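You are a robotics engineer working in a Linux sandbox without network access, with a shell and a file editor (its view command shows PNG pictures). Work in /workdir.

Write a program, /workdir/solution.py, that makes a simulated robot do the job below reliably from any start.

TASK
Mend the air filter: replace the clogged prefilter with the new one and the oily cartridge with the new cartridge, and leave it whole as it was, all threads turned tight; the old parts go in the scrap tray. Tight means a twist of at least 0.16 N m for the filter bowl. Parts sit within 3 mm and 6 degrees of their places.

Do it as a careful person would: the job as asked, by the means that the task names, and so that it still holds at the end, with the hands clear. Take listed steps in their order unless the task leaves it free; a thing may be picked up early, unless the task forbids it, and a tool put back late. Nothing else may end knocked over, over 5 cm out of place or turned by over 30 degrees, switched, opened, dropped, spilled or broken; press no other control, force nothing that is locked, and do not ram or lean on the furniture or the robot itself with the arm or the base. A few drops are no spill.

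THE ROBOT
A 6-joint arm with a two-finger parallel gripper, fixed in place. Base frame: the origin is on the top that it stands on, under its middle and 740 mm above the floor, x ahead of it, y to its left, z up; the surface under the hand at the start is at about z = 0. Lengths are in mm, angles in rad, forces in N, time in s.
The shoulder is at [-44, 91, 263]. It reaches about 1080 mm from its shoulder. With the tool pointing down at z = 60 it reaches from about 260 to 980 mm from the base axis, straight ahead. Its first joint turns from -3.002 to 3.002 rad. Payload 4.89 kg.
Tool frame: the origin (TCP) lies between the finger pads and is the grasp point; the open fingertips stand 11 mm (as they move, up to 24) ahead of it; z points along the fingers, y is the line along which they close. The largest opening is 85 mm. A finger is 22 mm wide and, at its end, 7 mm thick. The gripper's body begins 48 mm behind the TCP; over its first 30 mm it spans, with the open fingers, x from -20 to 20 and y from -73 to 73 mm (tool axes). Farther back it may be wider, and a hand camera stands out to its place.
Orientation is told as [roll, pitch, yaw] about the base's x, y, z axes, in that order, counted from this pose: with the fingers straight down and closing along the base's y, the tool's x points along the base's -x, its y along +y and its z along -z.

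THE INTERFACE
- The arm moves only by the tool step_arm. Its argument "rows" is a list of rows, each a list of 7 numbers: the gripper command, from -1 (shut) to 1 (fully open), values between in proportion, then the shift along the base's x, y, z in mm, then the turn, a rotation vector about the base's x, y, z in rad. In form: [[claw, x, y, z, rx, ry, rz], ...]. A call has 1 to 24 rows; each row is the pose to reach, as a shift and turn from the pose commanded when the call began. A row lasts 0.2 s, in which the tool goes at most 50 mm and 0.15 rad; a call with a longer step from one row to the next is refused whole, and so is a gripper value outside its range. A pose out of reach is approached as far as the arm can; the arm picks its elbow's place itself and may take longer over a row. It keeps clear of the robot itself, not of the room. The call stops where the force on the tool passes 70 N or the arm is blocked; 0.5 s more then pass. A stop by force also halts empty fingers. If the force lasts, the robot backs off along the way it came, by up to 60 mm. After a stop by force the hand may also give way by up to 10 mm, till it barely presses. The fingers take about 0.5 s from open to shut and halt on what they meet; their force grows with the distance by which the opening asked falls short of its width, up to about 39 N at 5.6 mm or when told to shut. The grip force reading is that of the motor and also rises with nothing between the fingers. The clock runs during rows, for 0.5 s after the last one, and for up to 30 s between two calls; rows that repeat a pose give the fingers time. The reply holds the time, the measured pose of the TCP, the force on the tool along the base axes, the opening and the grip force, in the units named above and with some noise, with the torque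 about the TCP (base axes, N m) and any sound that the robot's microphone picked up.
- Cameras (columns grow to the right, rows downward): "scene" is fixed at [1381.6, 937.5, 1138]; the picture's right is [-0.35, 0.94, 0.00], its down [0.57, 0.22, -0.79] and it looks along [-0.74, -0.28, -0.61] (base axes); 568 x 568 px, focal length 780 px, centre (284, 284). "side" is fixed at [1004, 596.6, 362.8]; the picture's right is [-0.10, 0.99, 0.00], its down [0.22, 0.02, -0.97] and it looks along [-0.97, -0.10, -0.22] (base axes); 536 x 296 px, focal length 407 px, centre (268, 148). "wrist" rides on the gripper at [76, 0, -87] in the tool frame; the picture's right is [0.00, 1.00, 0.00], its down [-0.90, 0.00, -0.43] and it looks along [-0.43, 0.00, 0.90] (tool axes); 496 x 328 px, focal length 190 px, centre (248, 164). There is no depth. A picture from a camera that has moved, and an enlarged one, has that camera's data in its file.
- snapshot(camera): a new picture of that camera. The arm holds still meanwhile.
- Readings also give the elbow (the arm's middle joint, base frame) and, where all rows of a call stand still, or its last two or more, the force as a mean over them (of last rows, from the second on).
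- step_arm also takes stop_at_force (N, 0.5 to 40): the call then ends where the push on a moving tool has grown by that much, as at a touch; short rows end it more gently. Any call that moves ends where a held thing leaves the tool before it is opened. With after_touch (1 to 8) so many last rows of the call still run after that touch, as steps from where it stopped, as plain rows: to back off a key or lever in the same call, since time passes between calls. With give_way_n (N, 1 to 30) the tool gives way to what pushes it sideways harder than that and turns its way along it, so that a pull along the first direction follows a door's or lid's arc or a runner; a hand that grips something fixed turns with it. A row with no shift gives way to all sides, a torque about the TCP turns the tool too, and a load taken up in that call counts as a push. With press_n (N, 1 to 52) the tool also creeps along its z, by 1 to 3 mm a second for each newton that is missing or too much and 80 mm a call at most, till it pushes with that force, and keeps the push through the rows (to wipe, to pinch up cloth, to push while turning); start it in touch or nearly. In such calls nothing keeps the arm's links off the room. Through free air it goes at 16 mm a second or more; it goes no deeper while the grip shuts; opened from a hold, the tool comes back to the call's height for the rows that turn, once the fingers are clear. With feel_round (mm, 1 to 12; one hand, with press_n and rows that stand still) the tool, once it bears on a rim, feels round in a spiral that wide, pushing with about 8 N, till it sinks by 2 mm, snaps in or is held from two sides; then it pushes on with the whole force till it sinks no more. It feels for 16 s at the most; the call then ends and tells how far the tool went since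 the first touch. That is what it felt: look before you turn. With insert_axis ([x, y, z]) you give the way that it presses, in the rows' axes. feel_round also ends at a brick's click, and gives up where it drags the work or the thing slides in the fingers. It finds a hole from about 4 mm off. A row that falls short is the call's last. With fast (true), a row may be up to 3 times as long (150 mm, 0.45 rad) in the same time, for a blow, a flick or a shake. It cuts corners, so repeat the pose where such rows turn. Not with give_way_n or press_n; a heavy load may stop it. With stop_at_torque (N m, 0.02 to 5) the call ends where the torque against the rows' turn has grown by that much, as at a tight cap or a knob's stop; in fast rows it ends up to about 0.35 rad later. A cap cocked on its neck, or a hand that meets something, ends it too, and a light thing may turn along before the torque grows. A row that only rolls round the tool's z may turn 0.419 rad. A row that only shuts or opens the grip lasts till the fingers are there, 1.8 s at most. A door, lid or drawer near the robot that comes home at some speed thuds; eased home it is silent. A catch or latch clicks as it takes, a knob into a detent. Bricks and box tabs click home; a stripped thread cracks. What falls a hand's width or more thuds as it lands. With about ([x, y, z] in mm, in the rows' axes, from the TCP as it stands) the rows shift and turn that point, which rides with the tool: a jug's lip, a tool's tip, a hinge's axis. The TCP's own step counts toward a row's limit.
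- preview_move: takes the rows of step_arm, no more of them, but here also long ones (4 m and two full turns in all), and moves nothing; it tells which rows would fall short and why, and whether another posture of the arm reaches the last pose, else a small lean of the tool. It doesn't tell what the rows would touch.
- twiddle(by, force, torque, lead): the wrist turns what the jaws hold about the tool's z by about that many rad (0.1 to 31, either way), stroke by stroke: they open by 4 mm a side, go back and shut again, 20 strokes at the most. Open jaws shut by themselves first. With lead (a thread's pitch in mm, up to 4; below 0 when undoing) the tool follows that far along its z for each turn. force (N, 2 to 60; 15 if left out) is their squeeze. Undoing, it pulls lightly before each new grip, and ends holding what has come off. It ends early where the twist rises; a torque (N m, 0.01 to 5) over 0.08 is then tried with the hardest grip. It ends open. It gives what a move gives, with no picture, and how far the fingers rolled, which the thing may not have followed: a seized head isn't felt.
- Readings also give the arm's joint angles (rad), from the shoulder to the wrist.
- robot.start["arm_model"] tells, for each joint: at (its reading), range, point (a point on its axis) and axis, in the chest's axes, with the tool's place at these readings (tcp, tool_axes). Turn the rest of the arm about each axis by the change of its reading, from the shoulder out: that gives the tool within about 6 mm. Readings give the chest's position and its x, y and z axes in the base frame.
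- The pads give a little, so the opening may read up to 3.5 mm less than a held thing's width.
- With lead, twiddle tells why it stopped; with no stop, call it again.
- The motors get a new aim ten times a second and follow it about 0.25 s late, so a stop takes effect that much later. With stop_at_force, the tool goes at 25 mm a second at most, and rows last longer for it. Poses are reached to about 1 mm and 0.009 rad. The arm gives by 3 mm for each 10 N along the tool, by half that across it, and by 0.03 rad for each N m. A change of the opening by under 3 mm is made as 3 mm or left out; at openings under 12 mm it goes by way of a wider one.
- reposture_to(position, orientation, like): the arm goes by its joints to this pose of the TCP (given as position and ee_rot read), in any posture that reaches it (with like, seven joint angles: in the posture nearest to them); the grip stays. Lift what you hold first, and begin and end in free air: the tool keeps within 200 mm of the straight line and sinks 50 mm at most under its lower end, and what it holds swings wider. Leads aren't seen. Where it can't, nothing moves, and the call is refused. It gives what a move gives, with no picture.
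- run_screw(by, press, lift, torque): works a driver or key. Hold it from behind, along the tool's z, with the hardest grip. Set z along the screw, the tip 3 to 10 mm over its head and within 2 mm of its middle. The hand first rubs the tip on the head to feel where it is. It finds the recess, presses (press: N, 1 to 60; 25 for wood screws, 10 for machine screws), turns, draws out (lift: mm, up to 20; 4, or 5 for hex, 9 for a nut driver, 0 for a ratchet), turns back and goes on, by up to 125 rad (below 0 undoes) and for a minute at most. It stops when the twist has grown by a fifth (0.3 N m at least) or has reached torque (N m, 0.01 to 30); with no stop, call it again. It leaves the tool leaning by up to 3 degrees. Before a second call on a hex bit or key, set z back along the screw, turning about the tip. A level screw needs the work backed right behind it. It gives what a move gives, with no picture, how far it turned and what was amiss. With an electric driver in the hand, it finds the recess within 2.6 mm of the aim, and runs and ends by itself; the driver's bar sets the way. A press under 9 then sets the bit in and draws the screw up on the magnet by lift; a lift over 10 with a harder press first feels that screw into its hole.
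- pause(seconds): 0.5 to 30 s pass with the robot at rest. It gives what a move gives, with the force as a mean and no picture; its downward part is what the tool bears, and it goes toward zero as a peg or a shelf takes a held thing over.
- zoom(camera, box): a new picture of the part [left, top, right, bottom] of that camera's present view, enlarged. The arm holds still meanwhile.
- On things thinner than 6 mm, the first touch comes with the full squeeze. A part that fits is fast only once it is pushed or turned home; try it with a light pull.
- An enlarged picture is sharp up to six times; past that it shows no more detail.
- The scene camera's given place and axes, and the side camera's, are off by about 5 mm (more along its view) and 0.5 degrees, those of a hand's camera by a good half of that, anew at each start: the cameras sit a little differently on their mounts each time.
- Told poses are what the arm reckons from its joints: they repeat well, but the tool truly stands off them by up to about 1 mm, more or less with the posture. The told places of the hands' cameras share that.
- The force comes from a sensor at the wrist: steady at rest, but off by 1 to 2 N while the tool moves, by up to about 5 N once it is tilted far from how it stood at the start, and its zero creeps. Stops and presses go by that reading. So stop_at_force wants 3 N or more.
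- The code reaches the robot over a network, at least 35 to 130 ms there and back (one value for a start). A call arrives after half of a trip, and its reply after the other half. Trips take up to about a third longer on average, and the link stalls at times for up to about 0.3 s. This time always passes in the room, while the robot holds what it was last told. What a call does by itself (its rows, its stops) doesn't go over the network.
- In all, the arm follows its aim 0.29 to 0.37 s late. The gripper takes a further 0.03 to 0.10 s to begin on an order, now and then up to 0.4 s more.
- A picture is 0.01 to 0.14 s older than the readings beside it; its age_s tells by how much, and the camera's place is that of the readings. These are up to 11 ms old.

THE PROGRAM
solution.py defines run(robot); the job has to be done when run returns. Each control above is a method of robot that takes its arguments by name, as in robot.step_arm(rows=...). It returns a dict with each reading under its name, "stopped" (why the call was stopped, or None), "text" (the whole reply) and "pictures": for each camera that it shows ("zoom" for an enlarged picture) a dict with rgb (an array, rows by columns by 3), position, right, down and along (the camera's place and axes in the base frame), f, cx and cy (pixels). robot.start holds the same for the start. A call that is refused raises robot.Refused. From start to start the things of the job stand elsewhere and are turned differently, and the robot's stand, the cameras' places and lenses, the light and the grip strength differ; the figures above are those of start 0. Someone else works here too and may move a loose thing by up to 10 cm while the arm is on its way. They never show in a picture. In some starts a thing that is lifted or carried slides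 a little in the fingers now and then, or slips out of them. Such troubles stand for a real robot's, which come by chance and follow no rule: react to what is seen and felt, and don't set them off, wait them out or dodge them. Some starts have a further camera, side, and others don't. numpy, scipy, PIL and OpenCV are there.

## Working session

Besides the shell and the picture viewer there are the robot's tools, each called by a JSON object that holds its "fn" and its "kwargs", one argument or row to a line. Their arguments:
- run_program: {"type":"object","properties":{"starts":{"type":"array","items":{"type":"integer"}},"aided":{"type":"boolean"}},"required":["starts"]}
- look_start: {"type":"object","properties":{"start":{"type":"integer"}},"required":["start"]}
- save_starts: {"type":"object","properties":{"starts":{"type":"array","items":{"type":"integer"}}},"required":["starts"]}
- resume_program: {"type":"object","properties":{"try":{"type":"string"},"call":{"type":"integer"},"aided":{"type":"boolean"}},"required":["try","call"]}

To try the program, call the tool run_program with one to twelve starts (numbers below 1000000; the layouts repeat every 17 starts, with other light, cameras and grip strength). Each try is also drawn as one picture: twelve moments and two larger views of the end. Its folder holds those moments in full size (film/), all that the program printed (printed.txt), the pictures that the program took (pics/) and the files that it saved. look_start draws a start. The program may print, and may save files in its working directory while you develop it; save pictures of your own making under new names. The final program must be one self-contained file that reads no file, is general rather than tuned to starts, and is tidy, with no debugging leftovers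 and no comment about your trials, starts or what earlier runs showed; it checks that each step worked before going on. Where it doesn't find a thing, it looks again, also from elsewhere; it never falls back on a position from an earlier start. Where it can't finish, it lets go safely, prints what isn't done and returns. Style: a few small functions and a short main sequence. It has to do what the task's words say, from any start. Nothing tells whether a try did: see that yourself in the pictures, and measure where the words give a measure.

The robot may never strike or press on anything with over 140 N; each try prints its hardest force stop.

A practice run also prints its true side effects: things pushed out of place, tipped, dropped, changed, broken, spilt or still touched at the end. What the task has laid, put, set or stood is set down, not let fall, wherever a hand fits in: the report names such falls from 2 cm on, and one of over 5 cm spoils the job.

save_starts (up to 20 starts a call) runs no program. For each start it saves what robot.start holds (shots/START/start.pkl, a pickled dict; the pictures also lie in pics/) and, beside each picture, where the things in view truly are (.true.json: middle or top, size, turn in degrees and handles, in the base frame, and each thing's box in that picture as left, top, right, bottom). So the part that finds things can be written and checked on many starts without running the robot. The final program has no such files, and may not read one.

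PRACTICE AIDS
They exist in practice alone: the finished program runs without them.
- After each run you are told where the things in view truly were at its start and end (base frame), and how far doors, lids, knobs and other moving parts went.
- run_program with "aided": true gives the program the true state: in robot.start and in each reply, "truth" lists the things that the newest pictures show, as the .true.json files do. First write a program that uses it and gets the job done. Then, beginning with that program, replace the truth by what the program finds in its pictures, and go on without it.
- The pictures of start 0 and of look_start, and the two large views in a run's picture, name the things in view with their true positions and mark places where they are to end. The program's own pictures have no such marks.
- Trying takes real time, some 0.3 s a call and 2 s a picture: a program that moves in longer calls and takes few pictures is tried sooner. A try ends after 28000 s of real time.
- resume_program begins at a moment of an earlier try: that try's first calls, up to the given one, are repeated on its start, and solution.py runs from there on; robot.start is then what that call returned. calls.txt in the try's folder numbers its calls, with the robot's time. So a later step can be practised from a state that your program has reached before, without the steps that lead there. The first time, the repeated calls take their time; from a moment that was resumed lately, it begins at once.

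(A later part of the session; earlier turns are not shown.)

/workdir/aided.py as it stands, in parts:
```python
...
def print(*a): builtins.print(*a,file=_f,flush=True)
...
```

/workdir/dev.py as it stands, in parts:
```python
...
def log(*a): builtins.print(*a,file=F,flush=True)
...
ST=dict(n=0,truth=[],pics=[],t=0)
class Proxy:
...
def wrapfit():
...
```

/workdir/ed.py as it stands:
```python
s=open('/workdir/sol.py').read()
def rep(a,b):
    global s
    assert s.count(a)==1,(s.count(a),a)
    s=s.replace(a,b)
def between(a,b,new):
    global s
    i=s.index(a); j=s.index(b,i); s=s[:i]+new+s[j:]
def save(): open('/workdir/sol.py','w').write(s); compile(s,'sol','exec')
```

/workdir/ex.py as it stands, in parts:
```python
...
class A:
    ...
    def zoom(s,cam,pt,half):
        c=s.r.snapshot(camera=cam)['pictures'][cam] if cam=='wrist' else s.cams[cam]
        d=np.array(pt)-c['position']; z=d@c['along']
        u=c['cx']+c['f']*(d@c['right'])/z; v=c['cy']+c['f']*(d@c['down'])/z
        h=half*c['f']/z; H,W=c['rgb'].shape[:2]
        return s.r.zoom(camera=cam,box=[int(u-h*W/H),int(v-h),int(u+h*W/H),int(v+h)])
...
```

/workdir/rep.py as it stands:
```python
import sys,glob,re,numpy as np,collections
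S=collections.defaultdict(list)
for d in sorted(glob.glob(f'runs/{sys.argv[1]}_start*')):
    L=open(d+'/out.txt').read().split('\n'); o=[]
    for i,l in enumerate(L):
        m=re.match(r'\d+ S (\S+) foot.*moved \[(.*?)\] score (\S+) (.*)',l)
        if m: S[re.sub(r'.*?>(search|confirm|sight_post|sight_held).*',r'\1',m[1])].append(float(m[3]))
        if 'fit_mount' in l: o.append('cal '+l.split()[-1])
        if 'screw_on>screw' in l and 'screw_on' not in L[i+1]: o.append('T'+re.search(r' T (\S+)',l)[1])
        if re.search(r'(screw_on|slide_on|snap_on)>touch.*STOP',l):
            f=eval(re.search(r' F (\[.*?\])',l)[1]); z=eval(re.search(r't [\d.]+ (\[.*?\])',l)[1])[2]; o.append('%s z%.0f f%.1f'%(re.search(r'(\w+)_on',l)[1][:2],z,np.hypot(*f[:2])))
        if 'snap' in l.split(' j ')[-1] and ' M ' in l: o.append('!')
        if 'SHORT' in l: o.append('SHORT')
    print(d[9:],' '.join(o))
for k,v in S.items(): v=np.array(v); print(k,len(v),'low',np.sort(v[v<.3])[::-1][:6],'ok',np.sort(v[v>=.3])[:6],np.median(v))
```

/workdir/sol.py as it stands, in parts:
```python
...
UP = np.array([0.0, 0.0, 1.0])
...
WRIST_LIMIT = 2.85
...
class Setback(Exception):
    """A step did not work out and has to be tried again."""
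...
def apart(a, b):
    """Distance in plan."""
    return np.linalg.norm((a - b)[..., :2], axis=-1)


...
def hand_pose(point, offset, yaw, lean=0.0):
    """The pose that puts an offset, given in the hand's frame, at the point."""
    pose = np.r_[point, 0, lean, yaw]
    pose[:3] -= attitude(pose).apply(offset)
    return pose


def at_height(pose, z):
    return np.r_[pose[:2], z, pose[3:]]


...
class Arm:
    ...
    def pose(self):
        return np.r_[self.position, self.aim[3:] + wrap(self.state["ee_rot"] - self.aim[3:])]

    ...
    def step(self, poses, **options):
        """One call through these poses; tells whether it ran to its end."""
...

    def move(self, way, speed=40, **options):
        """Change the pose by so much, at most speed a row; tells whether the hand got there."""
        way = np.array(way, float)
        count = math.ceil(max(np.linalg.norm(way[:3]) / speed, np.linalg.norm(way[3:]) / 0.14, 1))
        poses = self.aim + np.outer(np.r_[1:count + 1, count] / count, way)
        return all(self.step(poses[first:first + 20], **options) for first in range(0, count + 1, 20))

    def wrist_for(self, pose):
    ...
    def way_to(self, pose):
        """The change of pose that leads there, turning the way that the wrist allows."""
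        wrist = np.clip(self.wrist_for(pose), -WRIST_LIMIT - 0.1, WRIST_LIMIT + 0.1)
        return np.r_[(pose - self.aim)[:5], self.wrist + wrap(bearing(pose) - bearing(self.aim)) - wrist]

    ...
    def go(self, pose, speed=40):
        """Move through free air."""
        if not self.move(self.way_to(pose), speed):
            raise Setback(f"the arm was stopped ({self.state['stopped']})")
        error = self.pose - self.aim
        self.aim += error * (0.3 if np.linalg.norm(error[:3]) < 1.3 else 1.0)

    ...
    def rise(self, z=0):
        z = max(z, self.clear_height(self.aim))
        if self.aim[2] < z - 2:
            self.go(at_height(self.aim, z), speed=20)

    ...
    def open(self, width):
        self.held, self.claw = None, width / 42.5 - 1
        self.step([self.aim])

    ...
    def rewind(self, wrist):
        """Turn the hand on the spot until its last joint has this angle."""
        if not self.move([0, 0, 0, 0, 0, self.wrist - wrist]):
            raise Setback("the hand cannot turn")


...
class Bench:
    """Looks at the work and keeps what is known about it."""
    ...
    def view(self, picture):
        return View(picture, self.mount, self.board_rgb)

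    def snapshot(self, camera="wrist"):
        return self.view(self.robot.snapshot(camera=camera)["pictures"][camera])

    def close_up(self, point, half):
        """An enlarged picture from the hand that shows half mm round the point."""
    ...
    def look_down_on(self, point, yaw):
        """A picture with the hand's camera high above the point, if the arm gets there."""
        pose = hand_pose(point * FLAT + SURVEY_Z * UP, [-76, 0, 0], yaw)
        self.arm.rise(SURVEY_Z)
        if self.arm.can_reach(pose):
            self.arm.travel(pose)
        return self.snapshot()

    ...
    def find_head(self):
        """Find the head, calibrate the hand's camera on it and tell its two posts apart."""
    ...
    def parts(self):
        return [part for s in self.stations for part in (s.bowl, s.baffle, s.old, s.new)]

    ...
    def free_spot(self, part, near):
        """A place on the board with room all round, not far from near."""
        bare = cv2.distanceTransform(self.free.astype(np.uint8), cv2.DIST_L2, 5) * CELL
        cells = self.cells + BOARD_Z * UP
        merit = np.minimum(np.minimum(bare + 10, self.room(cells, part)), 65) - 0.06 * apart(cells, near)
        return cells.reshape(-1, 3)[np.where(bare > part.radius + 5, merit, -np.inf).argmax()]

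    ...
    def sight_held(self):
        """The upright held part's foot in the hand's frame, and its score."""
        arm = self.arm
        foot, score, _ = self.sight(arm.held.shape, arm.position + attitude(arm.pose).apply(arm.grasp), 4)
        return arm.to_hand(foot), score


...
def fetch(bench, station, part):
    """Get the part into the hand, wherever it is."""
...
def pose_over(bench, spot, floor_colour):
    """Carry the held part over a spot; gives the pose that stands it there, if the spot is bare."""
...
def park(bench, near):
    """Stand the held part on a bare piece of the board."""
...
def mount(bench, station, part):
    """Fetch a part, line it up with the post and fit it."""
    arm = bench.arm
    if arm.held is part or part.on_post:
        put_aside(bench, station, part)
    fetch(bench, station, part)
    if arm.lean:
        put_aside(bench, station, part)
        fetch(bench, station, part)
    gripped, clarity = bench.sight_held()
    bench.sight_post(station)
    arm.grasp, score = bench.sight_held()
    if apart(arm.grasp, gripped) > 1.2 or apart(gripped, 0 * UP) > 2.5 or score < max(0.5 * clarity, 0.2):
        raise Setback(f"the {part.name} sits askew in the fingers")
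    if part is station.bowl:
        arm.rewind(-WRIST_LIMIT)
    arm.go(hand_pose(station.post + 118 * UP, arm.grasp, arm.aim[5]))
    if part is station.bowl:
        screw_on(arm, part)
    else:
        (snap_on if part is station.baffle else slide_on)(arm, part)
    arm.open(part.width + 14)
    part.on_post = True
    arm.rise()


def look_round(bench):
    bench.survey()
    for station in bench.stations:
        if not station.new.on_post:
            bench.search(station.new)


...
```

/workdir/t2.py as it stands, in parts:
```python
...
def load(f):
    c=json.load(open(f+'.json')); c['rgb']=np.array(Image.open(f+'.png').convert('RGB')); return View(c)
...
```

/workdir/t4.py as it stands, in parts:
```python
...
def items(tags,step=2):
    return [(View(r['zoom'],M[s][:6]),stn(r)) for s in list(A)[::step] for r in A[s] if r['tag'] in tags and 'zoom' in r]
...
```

```bash
cd /workdir && python rep.py 018; grep -n "sight_held\|SAY" runs/018_start26/out.txt | cut -c1-200
```

```text
start17 cal 0.053 sl z98 f0.1 sn z128 f0.4 ! sc z119 f0.7 T0.31 sl z98 f0.1 sn z129 f0.4 ! sc z119 f0.2 T0.31
start18 cal 0.101 sl z98 f0.2 sn z129 f1.0 ! sc z119 f1.6 T0.28 sl z98 f0.3 sn z128 f0.8 ! sc z119 f1.4 T0.31
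start19 cal 0.083 sl z98 f0.7 sn z128 f0.4 ! sc z119 f0.1 T0.27 sl z98 f0.3 sn z128 f0.3 ! sc z120 f1.0 T0.25
start20 cal 0.078 sl z98 f0.2 sn z129 f0.1 ! sc z119 f2.7 T0.32 sl z97 f0.6 sn z128 f0.6 ! sc z119 f1.3 T0.33
start21 cal 0.092 sl z98 f0.1 sn z129 f0.8 ! sc z119 f0.8 T0.28 sl z98 f0.9 sn z129 f0.8 ! sc z120 f0.8 T0.28
start22 cal 0.095 sl z98 f0.4 sn z129 f1.3 ! sc z120 f1.5 T0.27 sl z98 f0.8 sn z129 f0.3 ! sc z120 f0.4 T0.3
start23 cal 0.114 sl z98 f0.6 sn z129 f0.8 ! sc z119 f0.1 T0.29 sl z98 f0.7 sn z129 f0.5 ! sc z119 f1.7 T0.26
start24 cal 0.086 sl z98 f0.6 sn z128 f0.8 ! sc z115 f1.1 T0.28 sl z98 f0.3 sn z128 f0.5 ! sc z119 f2.1 T0.3
start25 cal 0.086 sl z98 f1.1 sn z128 f1.5 ! sc z119 f4.4 T0.29 sl z98 f1.0 sn z128 f0.4 ! sc z120 f1.1 T0.3
start26 cal 0.059 sl z98 f0.1 sn z129 f0.2 ! sc z122 f1.3 sc z121 f0.9 T0.26 sl z98 f0.1 sn z129 f0.3 !
start27 cal 0.076 sl z98 f0.6 sn z129 f0.4 ! sc z120 f1.5 T0.32 sl z98 f0.8 sn z129 f0.5 ! sc z119 f0.9 T0.32
start28 cal 0.058 sl z98 f0.7 sn z129 f0.4 ! sc z120 f0.3 T0.3 sl z98 f0.4 sn z128 f0.1 ! sc z119 f0.1 T0.29
search 66 low [0.16 0.16 0.16 0.16 0.16 0.15] ok [0.49 0.49 0.53 0.53 0.53 0.56] 0.575
sight_post 161 low [] ok [0.42 0.43 0.44 0.44 0.44 0.44] 0.57
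confirm 186 low [0.05 0.03 0.02] ok [0.35 0.38 0.39 0.4  0.4  0.42] 0.56
sight_held 179 low [0.29 0.29 0.27 0.26] ok [0.3  0.3  0.31 0.31 0.31 0.31] 0.38
121:133 S mount>sight_held foot [ 432.07 -309.29    6.  ] moved [0.2  0.65] score 0.36 ('new prefilter', array([ 0.07, -0.29]), 0)
125:137 S mount>sight_held foot [ 264.01 -508.55  164.6 ] moved [ 1.55 -0.05] score 0.41 ('new prefilter', array([ 0.01, -0.55]), 0)
139:152 S mount>sight_held foot [ 263.02 -382.69    6.  ] moved [ 0.15 -0.1 ] score 0.36 ('baffle', array([ 0.02, -0.69]), 0)
143:156 S mount>sight_held foot [ 263.04 -509.3   164.2 ] moved [ 0.2  -0.35] score 0.35 ('new prefilter', array([ 0.04, -0.3 ]), 0)
158:172 S mount>sight_held foot [ 379.32 -509.94    6.  ] moved [ 0.25 -0.05] score 0.66 ('filter bowl', array([ 0.32, -0.94]), 0)
162:176 S mount>sight_held foot [ 263.08 -508.28  164.6 ] moved [1.05 0.  ] score 0.56 ('baffle', array([ 0.08, -0.28]), 0)
168:181 SAY Trying again: the bowl missed its thread.
184:199 S mount>sight_held foot [ 378.37 -509.19    6.  ] moved [0.2 0.2] score 0.65 ('filter bowl', array([ 0.37, -1.19]), 0)
188:203 S mount>sight_held foot [ 263.63 -509.2   165.  ] moved [1.15 0.25] score 0.57 ('new prefilter', array([ 0.63, -0.2 ]), 0)
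376:396 S mount>sight_held foot [ 404.57 -404.49    6.  ] moved [ 0.45 -0.4 ] score 0.33 ('new cartridge', array([ 0.57, -0.49]), 0)
380:400 S mount>sight_held foot [ 264.37 -594.63  164.4 ] moved [ 1.4 -0.3] score 0.38 ('new cartridge', array([ 0.37, -0.63]), 0)
381:400 SAY Trying again: the new cartridge sits askew in the fingers.
396:417 S mount>sight_held foot [ 381.47 -503.59    6.  ] moved [ 1.25 -0.2 ] score 0.34 ('new cartridge', array([ 0.47, -0.59]), 0)
401:422 S mount>sight_held foot [ 265.45 -595.61  164.1 ] moved [ 0.65 -0.15] score 0.40 ('new cartridge', array([ 0.45, -0.61]), 0)
402:422 SAY Trying again: the new cartridge sits askew in the fingers.
418:440 S mount>sight_held foot [ 380.52 -503.39    6.  ] moved [0.15 0.25] score 0.33 ('new cartridge', array([-0.48, -0.39]), 0)
423:445 S mount>sight_held foot [ 264.07 -596.12  164.8 ] moved [ 0.45 -0.9 ] score 0.38 ('new cartridge', array([ 0.07, -0.12]), 0)
437:460 S mount>sight_held foot [ 255.47 -720.24    6.  ] moved [-0.25 -0.15] score 0.32 ('baffle', array([-0.53, -1.24]), 0)
441:464 S mount>sight_held foot [ 264.57 -595.9   164.6 ] moved [ 1.1  -1.15] score 0.37 ('baffle', array([-0.43, -0.9 ]), 0)
442:464 SAY Trying again: the baffle sits askew in the fingers.
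457:481 S mount>sight_held foot [ 255.47 -719.94    6.  ] moved [-0.25 -0.15] score 0.31 ('baffle', array([-0.53, -0.94]), 0)
461:485 S mount>sight_held foot [ 264.85 -595.65  164.7 ] moved [ 0.8  -1.05] score 0.35 ('baffle', array([-0.15, -0.65]), 0)
477:502 S mount>sight_held foot [ 379.02 -595.79    6.  ] moved [0.  0.4] score 0.62 ('filter bowl', array([ 0.02, -0.79]), 0)
482:507 S mount>sight_held foot [ 264.69 -595.78  164.9 ] moved [ 0.75 -1.35] score 0.56 ('filter bowl', array([-0.31, -0.78]), 0)
483:507 SAY Trying again: the bowl sits askew in the fingers.
499:525 S mount>sight_held foot [ 380.42 -594.89    6.  ] moved [0.55 0.1 ] score 0.63 ('filter bowl', array([ 0.42, -0.89]), 0)
504:530 S mount>sight_held foot [ 264.66 -595.58  164.9 ] moved [ 0.4  -1.35] score 0.57 ('filter bowl', array([-0.34, -0.58]), 0)
505:530 SAY Trying again: the bowl sits askew in the fingers.
521:548 S mount>sight_held foot [ 380.12 -595.49    6.  ] moved [0.35 0.2 ] score 0.63 ('filter bowl', array([ 0.12, -0.49]), 0)
526:553 S mount>sight_held foot [ 265.14 -595.14  164.4 ] moved [ 1.15 -0.75] score 0.57 ('filter bowl', array([ 0.14, -0.14]), 0)
527:553 SAY Trying again: the bowl sits askew in the fingers.
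543:571 S mount>sight_held foot [ 381.02 -595.89    6.  ] moved [ 0.6 -0.4] score 0.62 ('filter bowl', array([ 0.02, -0.89]), 0)
548:576 S mount>sight_held foot [ 264.45 -595.39  164.9 ] moved [ 0.35 -0.85] score 0.56 ('filter bowl', array([-0.55, -0.39]), 0)
549:576 SAY Trying again: the bowl sits askew in the fingers.
565:594 S mount>sight_held foot [ 380.07 -595.29    6.  ] moved [ 0.25 -0.05] score 0.64 ('filter bowl', array([ 0.07, -1.29]), 0)
570:599 S mount>sight_held foot [ 264.73 -595.93  164.6 ] moved [ 0.5  -1.15] score 0.56 ('filter bowl', array([-0.27, -0.93]), 0)
571:599 SAY Trying again: the bowl sits askew in the fingers.
587:617 S mount>sight_held foot [ 379.87 -595.54    6.  ] moved [0.25 0.05] score 0.62 ('filter bowl', array([-0.13, -1.54]), 0)
592:622 S mount>sight_held foot [ 264.17 -595.57  165.1 ] moved [ 0.1 -1.6] score 0.52 ('filter bowl', array([ 0.17, -0.57]), 0)
600:630 SAY Stopped, because the bowl sits askew in the fingers. Not done: replace the cartridge.
```

```bash
cd /workdir && grep -n "sight_held\|SAY" runs/018_start20/out.txt | cut -c1-200 | tail -24;  grep -n "sight_held\|SAY" runs/018_start18/out.txt | cut -c1-200 | tail -16
```

```text
147:160 S mount>sight_held foot [171.38 474.08 164.6 ] moved [-0.3   0.45] score 0.37 ('baffle', array([-0.62,  0.08]), 0)
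162:176 S mount>sight_held foot [ 91.72 559.1    6.  ] moved [-0.7  -0.25] score 0.62 ('filter bowl', array([-0.28, -0.9 ]), 0)
166:180 S mount>sight_held foot [171.14 473.7  164.9 ] moved [-1.35  0.1 ] score 0.51 ('filter bowl', array([-0.86, -0.3 ]), 0)
337:356 S mount>sight_held foot [ 14.52 532.55   6.  ] moved [-1.    0.25] score 0.33 ('new cartridge', array([-1.48, -0.45]), 0)
342:361 S mount>sight_held foot [231.12 535.32 165.  ] moved [-0.8   0.05] score 0.37 ('new cartridge', array([-0.88,  0.32]), 0)
343:361 SAY Trying again: the new cartridge sits askew in the fingers.
359:379 S mount>sight_held foot [ 84.12 382.     6.  ] moved [-1.  -0.3] score 0.31 ('new cartridge', array([-0.88, -0.  ]), 0)
364:384 S mount>sight_held foot [230.52 535.25 165.  ] moved [-0.05  0.5 ] score 0.36 ('new cartridge', array([-0.48,  0.25]), 0)
365:384 SAY Trying again: the new cartridge sits askew in the fingers.
381:402 S mount>sight_held foot [ 85.07 383.25   6.  ] moved [-0.55  0.5 ] score 0.33 ('new cartridge', array([-0.93,  0.25]), 0)
386:407 S mount>sight_held foot [230.69 534.81 164.6 ] moved [-1.    0.15] score 0.36 ('new cartridge', array([-1.31, -0.19]), 1)
387:407 SAY Trying again: the new cartridge sits askew in the fingers.
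403:425 S mount>sight_held foot [ 84.37 381.95   6.  ] moved [-0.75  0.2 ] score 0.32 ('new cartridge', array([-0.63, -0.05]), 0)
408:430 S mount>sight_held foot [230.18 535.32 165.2 ] moved [-0.6  0.5] score 0.33 ('new cartridge', array([-0.82,  0.32]), 0)
409:430 SAY Trying again: the new cartridge sits askew in the fingers.
425:448 S mount>sight_held foot [ 84.52 382.65   6.  ] moved [-0.8   0.85] score 0.34 ('new cartridge', array([-0.48,  0.65]), 1)
430:453 S mount>sight_held foot [230.44 534.79 164.5 ] moved [-0.55 -0.25] score 0.35 ('new cartridge', array([-0.56, -0.21]), 0)
431:453 SAY Trying again: the new cartridge sits askew in the fingers.
447:471 S mount>sight_held foot [ 85.17 381.7    6.  ] moved [-0.25  0.3 ] score 0.34 ('new cartridge', array([ 0.17, -0.3 ]), 1)
452:476 S mount>sight_held foot [231.74 534.09 165.2 ] moved [ 0.2 -0.6] score 0.35 ('new cartridge', array([-0.26,  0.09]), 1)
467:492 S mount>sight_held foot [ 90.72 550.65   6.  ] moved [ 0.   -0.05] score 0.36 ('baffle', array([-0.28, -0.35]), 0)
472:497 S mount>sight_held foot [230.87 534.43 164.8 ] moved [-0.65  0.  ] score 0.33 ('new cartridge', array([-1.13,  0.43]), 0)
488:514 S mount>sight_held foot [149.32 616.7    6.  ] moved [-0.75  0.1 ] score 0.61 ('filter bowl', array([-0.68, -0.3 ]), 0)
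493:519 S mount>sight_held foot [230.63 534.13 164.5 ] moved [-0.1  -0.15] score 0.51 ('filter bowl', array([-0.37,  0.13]), 0)
160:173 S mount>sight_held foot [173.94 474.   165.  ] moved [0.55 0.25] score 0.55 ('baffle', array([-0.06, -0.  ]), 0)
328:346 S mount>sight_held foot [ 54.34 435.16   6.  ] moved [0.4  0.05] score 0.33 ('new cartridge', array([0.34, 0.16]), 0)
332:350 S mount>sight_held foot [234.3  536.02 164.4 ] moved [-0.2   0.85] score 0.35 ('new cartridge', array([-0.7 ,  0.02]), 0)
346:365 S mount>sight_held foot [334.74 612.76   6.  ] moved [ 0.65 -0.45] score 0.31 ('baffle', array([ 0.74, -0.24]), 0)
350:369 S mount>sight_held foot [234.85 536.03 164.1 ] moved [0.9  0.15] score 0.33 ('baffle', array([-0.15,  0.03]), 0)
351:369 SAY Trying again: the baffle sits askew in the fingers.
366:386 S mount>sight_held foot [334.34 612.81   6.  ] moved [0.3  0.05] score 0.30 ('baffle', array([ 0.34, -0.19]), 0)
370:390 S mount>sight_held foot [235.2  535.69 165.8 ] moved [0.65 0.35] score 0.33 ('baffle', array([ 0.2 , -0.31]), 0)
386:407 S mount>sight_held foot [151.79 616.46   6.  ] moved [0.35 0.45] score 0.64 ('filter bowl', array([0.79, 0.46]), 0)
391:412 S mount>sight_held foot [235.14 536.14 164.5 ] moved [0.45 0.7 ] score 0.53 ('filter bowl', array([0.14, 0.14]), 0)
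392:412 SAY Trying again: the bowl sits askew in the fingers.
408:430 S mount>sight_held foot [154.09 619.66   6.  ] moved [0.4 0.5] score 0.64 ('filter bowl', array([1.09, 0.66]), 0)
413:435 S mount>sight_held foot [235.17 535.59 165.  ] moved [ 1.   -0.15] score 0.52 ('filter bowl', array([ 0.17, -0.41]), 0)
414:435 SAY Trying again: the bowl sits askew in the fingers.
430:453 S mount>sight_held foot [154.14 619.11   6.  ] moved [0.55 0.6 ] score 0.64 ('filter bowl', array([0.14, 0.11]), 0)
435:458 S mount>sight_held foot [234.4  535.35 165.1 ] moved [-0.5   0.15] score 0.52 ('baffle', array([0.4 , 0.35]), 0)
```

```bash
cd /workdir && cat > held.py <<'E'
import sys,pickle,glob,re; from sol import *
np.set_printoptions(precision=2,suppress=True,linewidth=200)
for d in sorted(glob.glob(f'runs/{sys.argv[1]}_start*')):
    L=[r for r in pickle.load(open(d+'/log.pkl','rb')) if 'sight_held' in r['tag'] and 'shape' in r]
    M={}
    for l in open(d+'/out.txt'):
        m=re.match(r'(\d+) M .* t [\d.]+ (\[.*?\]) (\[.*?\]) F (\[.*?\])',l)
        if m: M[int(m[1])]=(np.array(eval(m[2])),np.array(eval(m[3])),eval(m[4]))
    o=[]
    for a,b in zip(L[::2],L[1::2]):
        q=[]
        for r in (a,b):
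            p=r['pic']; ax=np.array([p[k] for k in('right','down','along')]); c=ax@(r['foot']-np.array(p['position']))
            pos,rot,F=M[max(k for k in M if k<r['n'])]
            R=Rotation.from_euler('xyz',rot)
            q.append((c,R.inv().apply(r['foot']-pos),R.inv().apply(np.array(p['position'])-pos)))
        o.append('%d:%s'%(len(a['shape'])*10+int(a['shape'][0][0])%10,(q[1][1]-q[0][1])[:2].round(1).tolist())+'c%s'%((q[1][2]-q[0][2]).round(1).tolist() if len(sys.argv)>2 else ''))
    print(d[9:],' '.join(o))
E
python held.py 018; python held.py 018 c | grep start26
```

```text
start17 23:[0.7, 0.2]c 27:[-0.1, 0.1]c 46:[-0.0, 0.0]c 23:[0.2, 0.2]c 27:[-0.3, -0.6]c 46:[0.1, -0.6]c
start18 23:[0.4, -0.1]c 27:[0.2, -0.5]c 46:[-0.2, 0.3]c 23:[-0.6, -0.4]c 27:[-0.4, 1.3]c 27:[-0.8, 0.5]c 46:[-1.4, -0.0]c 46:[-1.2, 1.0]c 46:[-0.5, -0.2]c
start19 23:[0.5, 0.0]c 27:[0.4, -0.2]c 46:[-0.3, 0.6]c 23:[1.0, -0.1]c 27:[-0.2, -0.2]c 46:[0.3, -0.3]c
start20 23:[-0.3, 0.3]c 27:[-0.2, 0.5]c 46:[-0.4, 0.5]c 23:[0.7, -1.6]c 23:[0.3, -1.2]c 23:[0.4, -1.5]c 23:[0.2, -1.5]c 23:[0.1, -1.3]c 23:[0.1, 0.2]c 27:[0.5, -0.4]c 46:[0.4, -0.7]c
start21 23:[0.6, -0.2]c 27:[0.8, -0.0]c 46:[0.3, 0.3]c 23:[1.1, 0.1]c 27:[0.9, 0.3]c 46:[0.7, 0.2]c
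start22 23:[0.4, 0.2]c 27:[0.8, 0.4]c 46:[0.2, -0.1]c 23:[0.3, 0.4]c 27:[-0.3, 1.0]c 46:[0.3, 0.1]c
start23 23:[-0.0, -0.1]c 27:[-0.7, 0.1]c 46:[-0.2, -0.1]c 23:[0.3, -1.1]c 27:[-0.5, 0.3]c 46:[-0.5, -0.3]c
start24 23:[-0.4, 0.6]c 27:[0.2, 0.7]c 46:[-0.6, 0.3]c 23:[-0.2, -0.4]c 27:[-0.4, 0.1]c 46:[-0.1, 0.3]c
start25 23:[0.2, 0.2]c 27:[-0.5, -0.3]c 46:[0.2, 0.3]c 23:[0.5, -0.6]c 27:[0.4, 0.2]c 27:[0.3, 0.2]c
start26 23:[-0.0, 0.9]c 27:[0.2, 0.1]c 46:[-0.1, 0.8]c 46:[-0.1, 0.9]c 23:[-0.7, -1.6]c 23:[-0.8, -1.7]c 23:[-0.7, -0.8]c 27:[-1.1, -0.8]c 27:[-1.0, -0.5]c 46:[-0.9, -0.9]c 46:[-1.3, -1.0]c 46:[-0.6, -1.6]c 46:[-1.3, -0.9]c 46:[-1.3, -0.8]c 46:[-1.6, -0.4]c
start27 23:[0.2, 0.4]c 27:[0.1, -0.7]c 46:[-0.7, -0.7]c 23:[0.7, -0.5]c 27:[0.5, -0.1]c 46:[0.0, -1.0]c
start28 23:[0.5, 0.6]c 27:[-0.3, -0.0]c 46:[-0.3, 0.4]c 23:[-0.0, 0.3]c 27:[-0.3, 0.1]c 46:[-1.0, 0.2]c
start26 23:[-0.0, 0.9]c[-0.3, 0.5, 0.0] 27:[0.2, 0.1]c[0.0, -0.0, 0.6] 46:[-0.1, 0.8]c[0.1, 0.4, 0.0] 46:[-0.1, 0.9]c[-0.3, -0.1, 0.5] 23:[-0.7, -1.6]c[-0.2, -0.7, 0.0] 23:[-0.8, -1.7]c[-0.4, -1.1, 0.3] 23:[-0.7, -0.8]c[-0.4, -0.3, 0.4] 27:[-1.1, -0.8]c[-0.4, -0.6, -0.0] 27:[-1.0, -0.5]c[-0.7, -0.6, 0.0] 46:[-0.9, -0.9]c[-0.3, -0.7, 0.0] 46:[-1.3, -1.0]c[-0.6, -0.8, 0.1] 46:[-0.6, -1.6]c[-0.3, -1.0, 0.2] 46:[-1.3, -0.9]c[-0.3, -0.9, -0.2] 46:[-1.3, -0.8]c[-0.6, -0.6, 0.0] 46:[-1.6, -0.4]c[-0.5, -0.6, -0.4]
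```

```bash
cd /workdir && sed -n '150,200p' runs/018_start26/out.txt | cut -c1-230 | sed 's/mount>//; s/fetch>//'
```

```text
163 M take_from_bench>open 1  t 257.4 [262.1, -509.3, 188.5] [0.002, 0.0, -1.569] F [-0.3, 0.4, -0.3] T -0.03 w 67.3 j 0.129   
165 M take_from_bench>travel>go 4  t 259.2 [379.1, -508.3, 188.6] [-0.004, 0.002, -1.176] F [0.0, 0.3, -0.1] T -0.02 w 67.3 j -0.058   
166 S take_from_bench>confirm>sight_part foot [ 378.97 -509.99    6.  ] moved [ 0.3 -1.3] score 0.69 ('filter bowl', array([-0.03, -0.99]), 0)
167 M take_from_bench>go 3  t 260.8 [378.8, -510.1, 136.9] [0.002, -0.002, -1.178] F [0.0, 0.4, -0.2] T 0.0 w 66.6 j -0.061   
168 S take_from_bench>confirm>sight_part foot [ 379.07 -509.89    6.  ] moved [0.1 0.1] score 0.69 ('filter bowl', array([ 0.07, -0.89]), 0)
169 M take_from_bench>go 2  t 262.1 [378.8, -510.1, 137.0] [0.002, -0.002, -1.178] F [-0.2, 0.5, -0.2] T 0.0 w 66.6 j -0.061   
170 M take_from_bench>touch 16 {'stop_at_force': 8} t 266.1 [379.2, -510.5, 64.3] [0.002, -0.002, -1.178] F [0.0, 0.1, 0.1] T 0.02 w 66.6 j -0.059   
171 M take_from_bench>close_on 1  t 267.9 [379.2, -510.6, 63.9] [0.002, -0.002, -1.178] F [0.1, 0.2, 0.1] T -0.01 w 46.9 j -0.059   
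172 S sight_held foot [ 379.32 -509.94    6.  ] moved [ 0.25 -0.05] score 0.66 ('filter bowl', array([ 0.32, -0.94]), 0)
173 M sight_post>travel>rise>go 9  t 270.6 [379.1, -509.9, 223.2] [0.002, -0.002, -1.178] F [-0.3, 0.5, -0.8] T -0.03 w 46.9 j -0.059   
174 M sight_post>travel>go 4  t 272.2 [262.0, -509.1, 222.5] [0.0, 0.0, -1.569] F [0.2, 0.2, -0.6] T 0.0 w 46.9 j 0.129   
175 S sight_post foot [ 262.91 -509.37    0.  ] moved [ 0.4  -0.15] score 0.45 ('new prefilter', array([-0.09, -0.37]), 0)
176 S sight_held foot [ 263.08 -508.28  164.6 ] moved [1.05 0.  ] score 0.56 ('baffle', array([ 0.08, -0.28]), 0)
177 M rewind 20  t 277.3 [262.5, -509.1, 222.3] [0.003, 0.0, 1.142] F [-0.1, 0.3, -0.8] T 0.0 w 46.9 j -2.578   
178 M rewind 3  t 278.7 [262.5, -509.1, 222.7] [0.003, 0.0, 1.409] F [0.1, 0.1, -0.6] T -0.04 w 46.9 j -2.847   
179 M go 3  t 280.0 [264.5, -508.8, 175.8] [0.003, 0.0, 1.409] F [0.0, 0.1, -0.6] T -0.01 w 46.9 j -2.843   
180 M screw_on>touch 20 {'stop_at_force': 4} t 284.8 [264.2, -509.2, 146.4] [0.003, 0.0, 1.409] F [0.1, 0.3, -0.4] T -0.01 w 46.9 j -2.843   
181 M screw_on>touch 20 {'stop_at_force': 4} t 289.3 [264.0, -508.9, 122.1] [0.007, -0.002, 1.409] F [-0.9, 0.9, 0.4] T -0.02 w 46.9 j -2.841 STOP stopped in row 20: the force on the tool changed by as much as was ask  
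181 SAY Trying again: the bowl missed its thread.
183 M put_aside>park>pose_over>travel>rise>go 7  t 291.7 [264.5, -508.7, 223.1] [0.004, 0.0, 1.409] F [0.0, 0.5, -0.9] T -0.03 w 46.9 j -2.841   
184 M put_aside>park>pose_over>travel>go 20  t 296.5 [378.3, -509.9, 223.1] [0.0, -0.004, -1.176] F [-0.2, 0.4, -0.4] T -0.03 w 46.9 j -0.061   
185 P put_aside>park>pose_over>snapshot
186 M put_aside>park>set_down>go 5  t 298.4 [378.4, -509.8, 85.5] [0.0, 0.003, -1.181] F [-0.1, 0.2, -0.2] T -0.02 w 46.9 j -0.056   
187 M put_aside>park>set_down>touch 16 {'stop_at_force': 4} t 301.3 [378.4, -510.2, 63.7] [0.0, 0.003, -1.181] F [-0.1, 0.5, 0.6] T 0.01 w 46.9 j -0.056 STOP stopped in row 11: the force on the tool changed by as much as was
188 M put_aside>park>set_down>open 1  t 302.5 [378.4, -510.2, 63.7] [0.0, 0.003, -1.181] F [0.0, 0.2, 0.2] T -0.01 w 63.2 j -0.056   
189 M put_aside>park>set_down>rise>go 8  t 304.9 [378.2, -510.0, 189.3] [0.0, 0.003, -1.181] F [-0.1, 0.3, -0.4] T -0.02 w 63.2 j -0.056   
190 M take_from_bench>open 1  t 306.5 [378.2, -510.0, 189.2] [0.0, 0.003, -1.181] F [0.0, 0.3, -0.3] T -0.02 w 67.3 j -0.056   
192 M take_from_bench>travel>go 2  t 307.9 [378.6, -509.3, 189.1] [0.0, 0.003, -1.181] F [-0.1, 0.3, -0.3] T -0.02 w 67.3 j -0.054   
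193 S take_from_bench>confirm>sight_part foot [ 378.42 -509.34    6.  ] moved [-0.25 -0.65] score 0.69 ('filter bowl', array([ 0.42, -1.34]), 0)
194 M take_from_bench>go 3  t 309.4 [377.8, -509.2, 137.1] [0.0, 0.003, -1.181] F [0.0, 0.3, 0.2] T 0.0 w 67.3 j -0.056   
195 S take_from_bench>confirm>sight_part foot [ 378.17 -509.39    6.  ] moved [-0.25 -0.05] score 0.69 ('filter bowl', array([ 0.17, -1.39]), 0)
196 M take_from_bench>go 2  t 310.8 [377.8, -509.1, 137.2] [0.0, 0.003, -1.181] F [0.0, 0.4, 0.2] T 0.0 w 67.3 j -0.056   
197 M take_from_bench>touch 16 {'stop_at_force': 8} t 314.7 [378.1, -509.6, 64.2] [0.0, 0.003, -1.181] F [0.0, 0.3, 0.1] T 0.0 w 67.3 j -0.056   
198 M take_from_bench>close_on 1  t 316.5 [378.1, -509.6, 64.4] [0.002, 0.004, -1.178] F [-0.2, 0.3, 0.4] T -0.02 w 46.9 j -0.059   
199 S sight_held foot [ 378.37 -509.19    6.  ] moved [0.2 0.2] score 0.65 ('filter bowl', array([ 0.37, -1.19]), 0)
200 M sight_post>travel>rise>go 9  t 319.3 [378.3, -509.2, 222.8] [0.002, 0.004, -1.178] F [0.0, 0.4, -0.9] T -0.04 w 46.9 j -0.059   
201 M sight_post>travel>go 4  t 320.9 [262.8, -509.5, 223.4] [-0.006, 0.002, -1.567] F [0.5, 0.5, -0.6] T -0.04 w 46.9 j 0.131   
202 S sight_post foot [ 262.76 -509.17    0.  ] moved [-0.15  0.2 ] score 0.46 ('new prefilter', array([-0.24, -0.17]), 0)
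203 S sight_held foot [ 263.63 -509.2   165.  ] moved [1.15 0.25] score 0.57 ('new prefilter', array([ 0.63, -0.2 ]), 0)
204 M rewind 20  t 326.0 [263.4, -509.5, 223.0] [-0.002, -0.005, 1.142] F [0.1, 0.5, -0.8] T -0.02 w 46.9 j -2.581   
205 M rewind 3  t 327.4 [263.5, -509.5, 223.5] [-0.002, -0.005, 1.414] F [-0.2, 0.2, -0.8] T -0.03 w 46.9 j -2.852   
206 M go 3  t 328.7 [263.5, -509.2, 176.6] [-0.002, -0.005, 1.412] F [-0.2, 0.3, -0.4] T -0.01 w 46.9 j -2.85   
207 M screw_on>touch 20 {'stop_at_force': 4} t 333.5 [264.2, -509.4, 146.6] [-0.002, -0.005, 1.412] F [-0.1, 0.3, -0.4] T 0.0 w 46.9 j -2.85   
208 M screw_on>touch 20 {'stop_at_force': 4} t 338.1 [263.2, -509.3, 121.3] [0.005, -0.007, 1.412] F [-0.5, 0.8, 0.0] T -0.01 w 46.9 j -2.848 STOP stopped in row 20: the force on the tool changed by as much as was ask  
209 M screw_on>screw 4  t 339.7 [263.8, -509.4, 122.2] [0.004, -0.005, 1.115] F [-0.6, 0.3, 0.1] T 0.0 w 46.9 j -2.553   
210 M screw_on>screw 4  t 341.2 [263.7, -509.6, 121.8] [0.005, -0.003, 0.813] F [-1.1, 1.4, 1.6] T 0.02 w 46.9 j -2.25   
211 M screw_on>screw 4  t 342.8 [263.6, -509.6, 122.4] [-0.002, -0.007, 0.511] F [-0.9, 0.9, 0.4] T 0.0 w 46.9 j -1.951   
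212 M screw_on>screw 4  t 344.4 [264.3, -509.4, 121.9] [0.005, -0.002, 0.217] F [-0.5, 0.6, 0.0] T -0.01 w 46.9 j -1.653   
213 M screw_on>screw 4  t 345.9 [264.0, -509.3, 121.8] [0.002, -0.004, -0.083] F [-0.6, 0.2, 0.1] T -0.01 w 46.9 j -1.354   
214 M screw_on>screw 4  t 347.5 [263.9, -509.2, 121.4] [0.001, -0.002, -0.386] F [-0.2, 0.0, -0.5] T -0.03 w 46.9 j -1.051   
215 M screw_on>screw 4  t 349.1 [264.0, -509.3, 120.8] [0.002, -0.002, -0.689] F [0.0, 0.3, -0.6] T -0.02 w 46.9 j -0.749   
```

```bash
cd /workdir && grep -n -B14 -A16 "SAY" runs/018_start25/out.txt | cut -c1-210 | sed 's/mount>//; s/fetch>//; s/^[0-9]*[-:]//'; echo; grep -B3 -A4 "screw_on>touch.*STOP" runs/018_start24/out.txt | head -9 | cut -c1-170; for s in 17 18 22 24 26; do awk '/screw_on>touch.*STOP/{if(n)printf "%d ",n; n=0} /screw_on>screw 4/{n++} END{print n}' runs/018_start$s/out.txt; done
```

```text
351 M slide_on>touch 20 {'stop_at_force': 5} t 580.3 [233.0, 534.9, 102.1] [-0.003, 0.002, -2.356] F [-0.1, 0.6, -0.7] T 0.0 w 25.9 j -2.909   
352 M slide_on>touch 5 {'stop_at_force': 5} t 581.8 [233.0, 534.8, 97.8] [-0.003, 0.002, -2.356] F [0.2, 1.0, 0.5] T 0.01 w 25.9 j -2.911 STOP stopped in row 5: the force on the tool changed by as muc
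353 M open 1  t 582.9 [233.0, 534.8, 97.7] [-0.003, 0.002, -2.356] F [-0.1, 0.8, -0.2] T 0.01 w 39.7 j -2.909   
354 M rise>go 6  t 584.9 [232.8, 534.8, 188.7] [-0.003, 0.002, -2.356] F [-0.7, -0.2, -1.1] T -0.02 w 39.7 j -2.909   
355 M take_from_bench>open 1  t 585.8 [232.8, 534.8, 188.5] [-0.003, 0.002, -2.356] F [-0.6, -0.3, -1.1] T -0.02 w 39.7 j -2.909   
357 M take_from_bench>travel>go 20  t 590.6 [78.7, 544.1, 189.2] [-0.004, 0.0, 1.377] F [0.2, 0.3, -0.7] T -0.01 w 39.7 j -0.087   
358 S take_from_bench>confirm>sight_part foot [ 78.23 544.41   6.  ] moved [-0.6   0.35] score 0.46 ('baffle', array([-0.77,  0.41]), 0)
359 M take_from_bench>go 5  t 592.4 [78.3, 544.4, 57.2] [-0.004, 0.0, 1.377] F [0.6, 0.2, -0.6] T 0.0 w 39.7 j -0.087   
360 S take_from_bench>confirm>sight_part foot [ 79.03 544.71   6.  ] moved [0.8 0.3] score 0.46 ('baffle', array([0.03, 0.71]), 0)
361 M take_from_bench>go 2  t 593.5 [79.4, 544.5, 57.0] [-0.004, 0.0, 1.377] F [0.0, 0.2, 0.0] T 0.01 w 39.7 j -0.089   
362 M take_from_bench>touch 6 {'stop_at_force': 8} t 595.5 [79.3, 545.0, 34.1] [-0.004, 0.0, 1.377] F [0.2, 0.2, 0.0] T 0.0 w 39.7 j -0.089   
363 M take_from_bench>close_on 1  t 596.8 [79.4, 545.1, 34.1] [0.005, 0.004, 1.377] F [0.6, 0.6, 0.3] T 0.01 w 20.8 j -0.093   
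364 S sight_held foot [ 79.33 544.36   6.  ] moved [ 0.3  -0.35] score 0.36 ('baffle', array([0.33, 0.36]), 0)
365 M sight_post>travel>rise>go 9  t 598.4 [79.4, 544.5, 131.8] [0.005, 0.002, 1.377] F [-0.6, 0.7, -1.2] T -0.02 w 0.0 j -0.093 STOP stopped in row 6: the held thing left the tool; the commanded pose
365 SAY Trying again: the baffle slipped out of the fingers.
366 M search>overviews>look_down_on>rise>go 12  t 601.5 [79.0, 544.1, 340.0] [0.005, 0.004, 1.377] F [-0.2, 0.6, -0.4] T -0.02 w 0.0 j -0.093   
368 M search>overviews>look_down_on>travel>go 8  t 603.9 [149.2, 557.9, 340.1] [0.0, -0.003, 2.354] F [-0.3, 0.7, 0.5] T -0.03 w 0.0 j -1.183   
369 P search>overviews>look_down_on>snapshot
370 S search>sight_part foot [ 76.93 542.66   6.  ] moved [-1.9  0.6] score 0.49 ('baffle', array([-2.07, -1.34]), 0)
371 M take_from_bench>open 1  t 605.2 [149.1, 557.8, 340.1] [0.0, -0.003, 2.354] F [-0.4, 0.9, 0.4] T -0.02 w 40.6 j -1.182   
373 M take_from_bench>travel>go 9  t 607.8 [76.5, 542.9, 189.3] [0.0, 0.002, 1.372] F [0.1, 0.1, -0.1] T 0.02 w 40.6 j -0.082   
374 S take_from_bench>confirm>sight_part foot [ 78.08 543.56   6.  ] moved [1.15 0.9 ] score 0.46 ('baffle', array([-0.92, -0.44]), 0)
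375 M take_from_bench>go 5  t 609.6 [77.9, 543.5, 56.6] [0.002, 0.001, 1.374] F [0.0, 0.3, 0.5] T 0.02 w 40.6 j -0.084   
376 S take_from_bench>confirm>sight_part foot [ 78.63 543.56   6.  ] moved [0.55 0.  ] score 0.46 ('baffle', array([-0.37, -0.44]), 0)
377 M take_from_bench>go 2  t 610.8 [78.7, 543.9, 57.0] [0.002, 0.002, 1.372] F [0.8, 0.4, 0.0] T 0.01 w 40.6 j -0.086   
378 M take_from_bench>touch 6 {'stop_at_force': 8} t 612.7 [78.9, 543.9, 34.4] [0.0, 0.002, 1.374] F [0.3, -0.1, 0.0] T 0.0 w 40.6 j -0.086   
379 M take_from_bench>close_on 1  t 613.8 [78.9, 543.9, 34.4] [0.002, 0.002, 1.374] F [-0.2, 0.0, 0.1] T 0.01 w 20.8 j -0.086   
380 S sight_held foot [ 78.83 543.66   6.  ] moved [0.2 0.1] score 0.37 ('baffle', array([-0.17, -0.34]), 0)
381 M sight_post>travel>rise>go 9  t 616.4 [78.5, 543.3, 192.9] [0.002, 0.002, 1.374] F [-0.1, 0.2, -0.4] T -0.03 w 20.8 j -0.086   
382 M sight_post>travel>go 20  t 621.1 [232.0, 535.2, 192.7] [-0.004, -0.002, -2.354] F [-0.4, 0.5, 0.1] T 0.0 w 20.8 j -2.911   
383 S sight_post foot [232.43 534.54   0.  ] moved [ 0.25 -0.4 ] score 0.61 ('new cartridge', array([ 0.43, -0.46]), 0)

181 M mount>go 3  t 286.4 [392.3, -263.4, 175.6] [0.004, 0.0, 1.85] F [0.4, -0.8, -0.1] T 0.0 w 45.8 j -2.84   
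182 M mount>screw_on>touch 20 {'stop_at_force': 4} t 291.1 [392.1, -263.5, 146.4] [0.004, 0.002, 1.85] F [0.5, 0.3, -0.6] T 0.01 w 45.8 j -2.84   
183 M mount>screw_on>touch 20 {'stop_at_force': 4} t 295.8 [392.2, -263.2, 116.9] [0.004, 0.0, 1.85] F [0.4, -0.2, -0.1] T 0.01 w 45.8 j -2.84   
184 M mount>screw_on>touch 3 {'stop_at_force': 4} t 296.9 [392.0, -263.2, 115.1] [0.002, 0.0, 1.85] F [0.6, -0.9, -1.9] T 0.03 w 45.8 j -2.841 STOP stopped in row 3: the 
185 M mount>screw_on>screw 4  t 298.4 [392.0, -263.2, 115.0] [0.002, 0.0, 1.55] F [0.4, -0.4, 0.3] T 0.02 w 45.8 j -2.541   
186 M mount>screw_on>screw 4  t 299.9 [392.1, -263.2, 114.9] [0.002, 0.0, 1.25] F [-0.2, -0.2, 0.2] T 0.04 w 45.8 j -2.243   
187 M mount>screw_on>screw 4  t 301.4 [392.1, -263.2, 114.8] [0.002, 0.0, 0.947] F [0.4, -0.3, 0.1] T 0.02 w 45.8 j -1.941   
188 M mount>screw_on>screw 4  t 302.9 [392.1, -263.2, 114.7] [0.001, 0.0, 0.649] F [0.3, -0.5, 0.4] T 0.05 w 45.8 j -1.642   
--
52 51
52 67
63 52
51 52
66
```

```bash
cd /workdir
python - <<'E'
from ed import *
rep("""    def snapshot(self, camera="wrist"):
        return self.view(self.robot.snapshot(camera=camera)["pictures"][camera])
""","""    def snapshot(self, camera="wrist"):
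        return self.view(self.robot.snapshot(camera=camera)["pictures"][camera])
""")
rep("""        poses = self.aim + np.outer(np.r_[1:count + 1, count] / count, way)
        return all(self.step(poses[first:first + 20], **options) for first in range(0, count + 1, 20))
""","""        poses = self.aim + np.outer(np.r_[1:count + 1, [count] * settle] / count, way)
        return all(self.step(poses[first:first + 20], **options) for first in range(0, len(poses), 20))
""")
rep("def move(self, way, speed=40, **options):","def move(self, way, speed=40, settle=1, **options):")
rep("if not self.move(self.way_to(pose), speed):","if not self.move(self.way_to(pose), speed, settle=3):")
rep("""    arm.grasp, score = bench.sight_held()
    if apart(arm.grasp, gripped) > 1.2 or apart(gripped, 0 * UP) > 2.5 or score < max(0.5 * clarity, 0.2):
        raise Setback(f"the {part.name} sits askew in the fingers")
    if part is station.bowl:
        arm.rewind(-WRIST_LIMIT)
    arm.go(hand_pose(station.post + 118 * UP, arm.grasp, arm.aim[5]))
""","""    carried, score = bench.sight_held()
    if apart(carried, gripped) > 1.8 or apart(gripped, 0 * UP) > 3 or score < max(0.5 * clarity, 0.2):
        raise Setback(f"the {part.name} sits askew in the fingers")
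    arm.grasp = (gripped + carried) / 2
    arm.go(hand_pose(station.post + 118 * UP, arm.grasp, arm.aim[5]))
""")
save()
E
cat > drop.py <<'E'
import sys; sys.path.insert(0,'/workdir')
exec(open('/workdir/dev.py').read().split('def run(robot)')[0])
import math
def run(robot):
    wrapfit(); P=Proxy(robot); rng=np.random.default_rng(int(robot.start['pictures']['scene']['f']*1000)%9999)
    b=sol.Bench(P); arm=b.arm
    z=robot.zoom(camera='wrist',box=[10,10,200,150]); log('ZOOMKEYS',list(z.keys()))
    try:
        b.find_head(); sol.look_round(b)
        for s in b.stations:
            for part in (s.new,s.bowl,s.baffle,s.old):
                for k in range(3):
                    try:
                        sol.fetch(b,s,part)
                        spot=b.free_spot(part,s.post); pose=sol.pose_over(b,spot,sol.TAN)
                        if pose is None: sol.park(b,s.post); break
                    except sol.Setback as e:
                        log('SB',e)
                        if arm.held: sol.park(b,s.post)
                        break
                    h=(50,100,160)[k]; mode=rng.integers(3)
                    way=np.r_[(b.centre-spot)[:2]/np.linalg.norm((b.centre-spot)[:2])*30,0,0,0,0] if mode==2 and k else np.r_[0,0,15,0,0,0] if mode==1 else np.zeros(6)
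                    arm.go(sol.at_height(pose,pose[2]+h)-2*way)
                    arm.held=None; arm.claw=(part.width+20)/42.5-1
                    arm.step([arm.aim+way*i for i in (1,2,3)]); arm.rise(); P.pause(seconds=2) if 0 else robot.pause(seconds=3)
                    v=b.look_down_on(spot,arm.aim[5])
                    name={'bowl':'filter bowl'}.get(part.name,part.name)
                    T=[t for t in ST['truth'] if t['name']==name and t['centre'][2]<100]
                    known=[p.place for p in b.parts() if p is not part and p.name==part.name and p.place is not None]
                    T=[t for t in T if all(np.linalg.norm((t['centre']-q)[:2])>5 for q in known)]
                    if not T: log('DROP',part.name,h,mode,'lost'); break
                    t=min(T,key=lambda t:np.linalg.norm((t['centre']-spot)[:2])); c=np.array(t['centre'],float)
                    b.close_up(c,70); ST['pics'][-1].update(drop=t,name=part.name,mount=b.mount,board=b.board_rgb)
                    log('DROP',ST['n'],part.name,h,mode,'moved %.0f'%np.linalg.norm((c-spot)[:2]),'z',c[2],'tilt',t['tilt'],{k:v for k,v in t.items() if k not in('name','box')})
                    part.place,part.axis=np.r_[c[:2],6],sol.UP
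                    if t['tilt']>5 or c[2]>60: break
    except sol.Setback as e: log('END',e)
    finally: pickle.dump(ST['pics'],open('log.pkl','wb'))
E
cp drop.py solution.py
```

```text
(no output)
```

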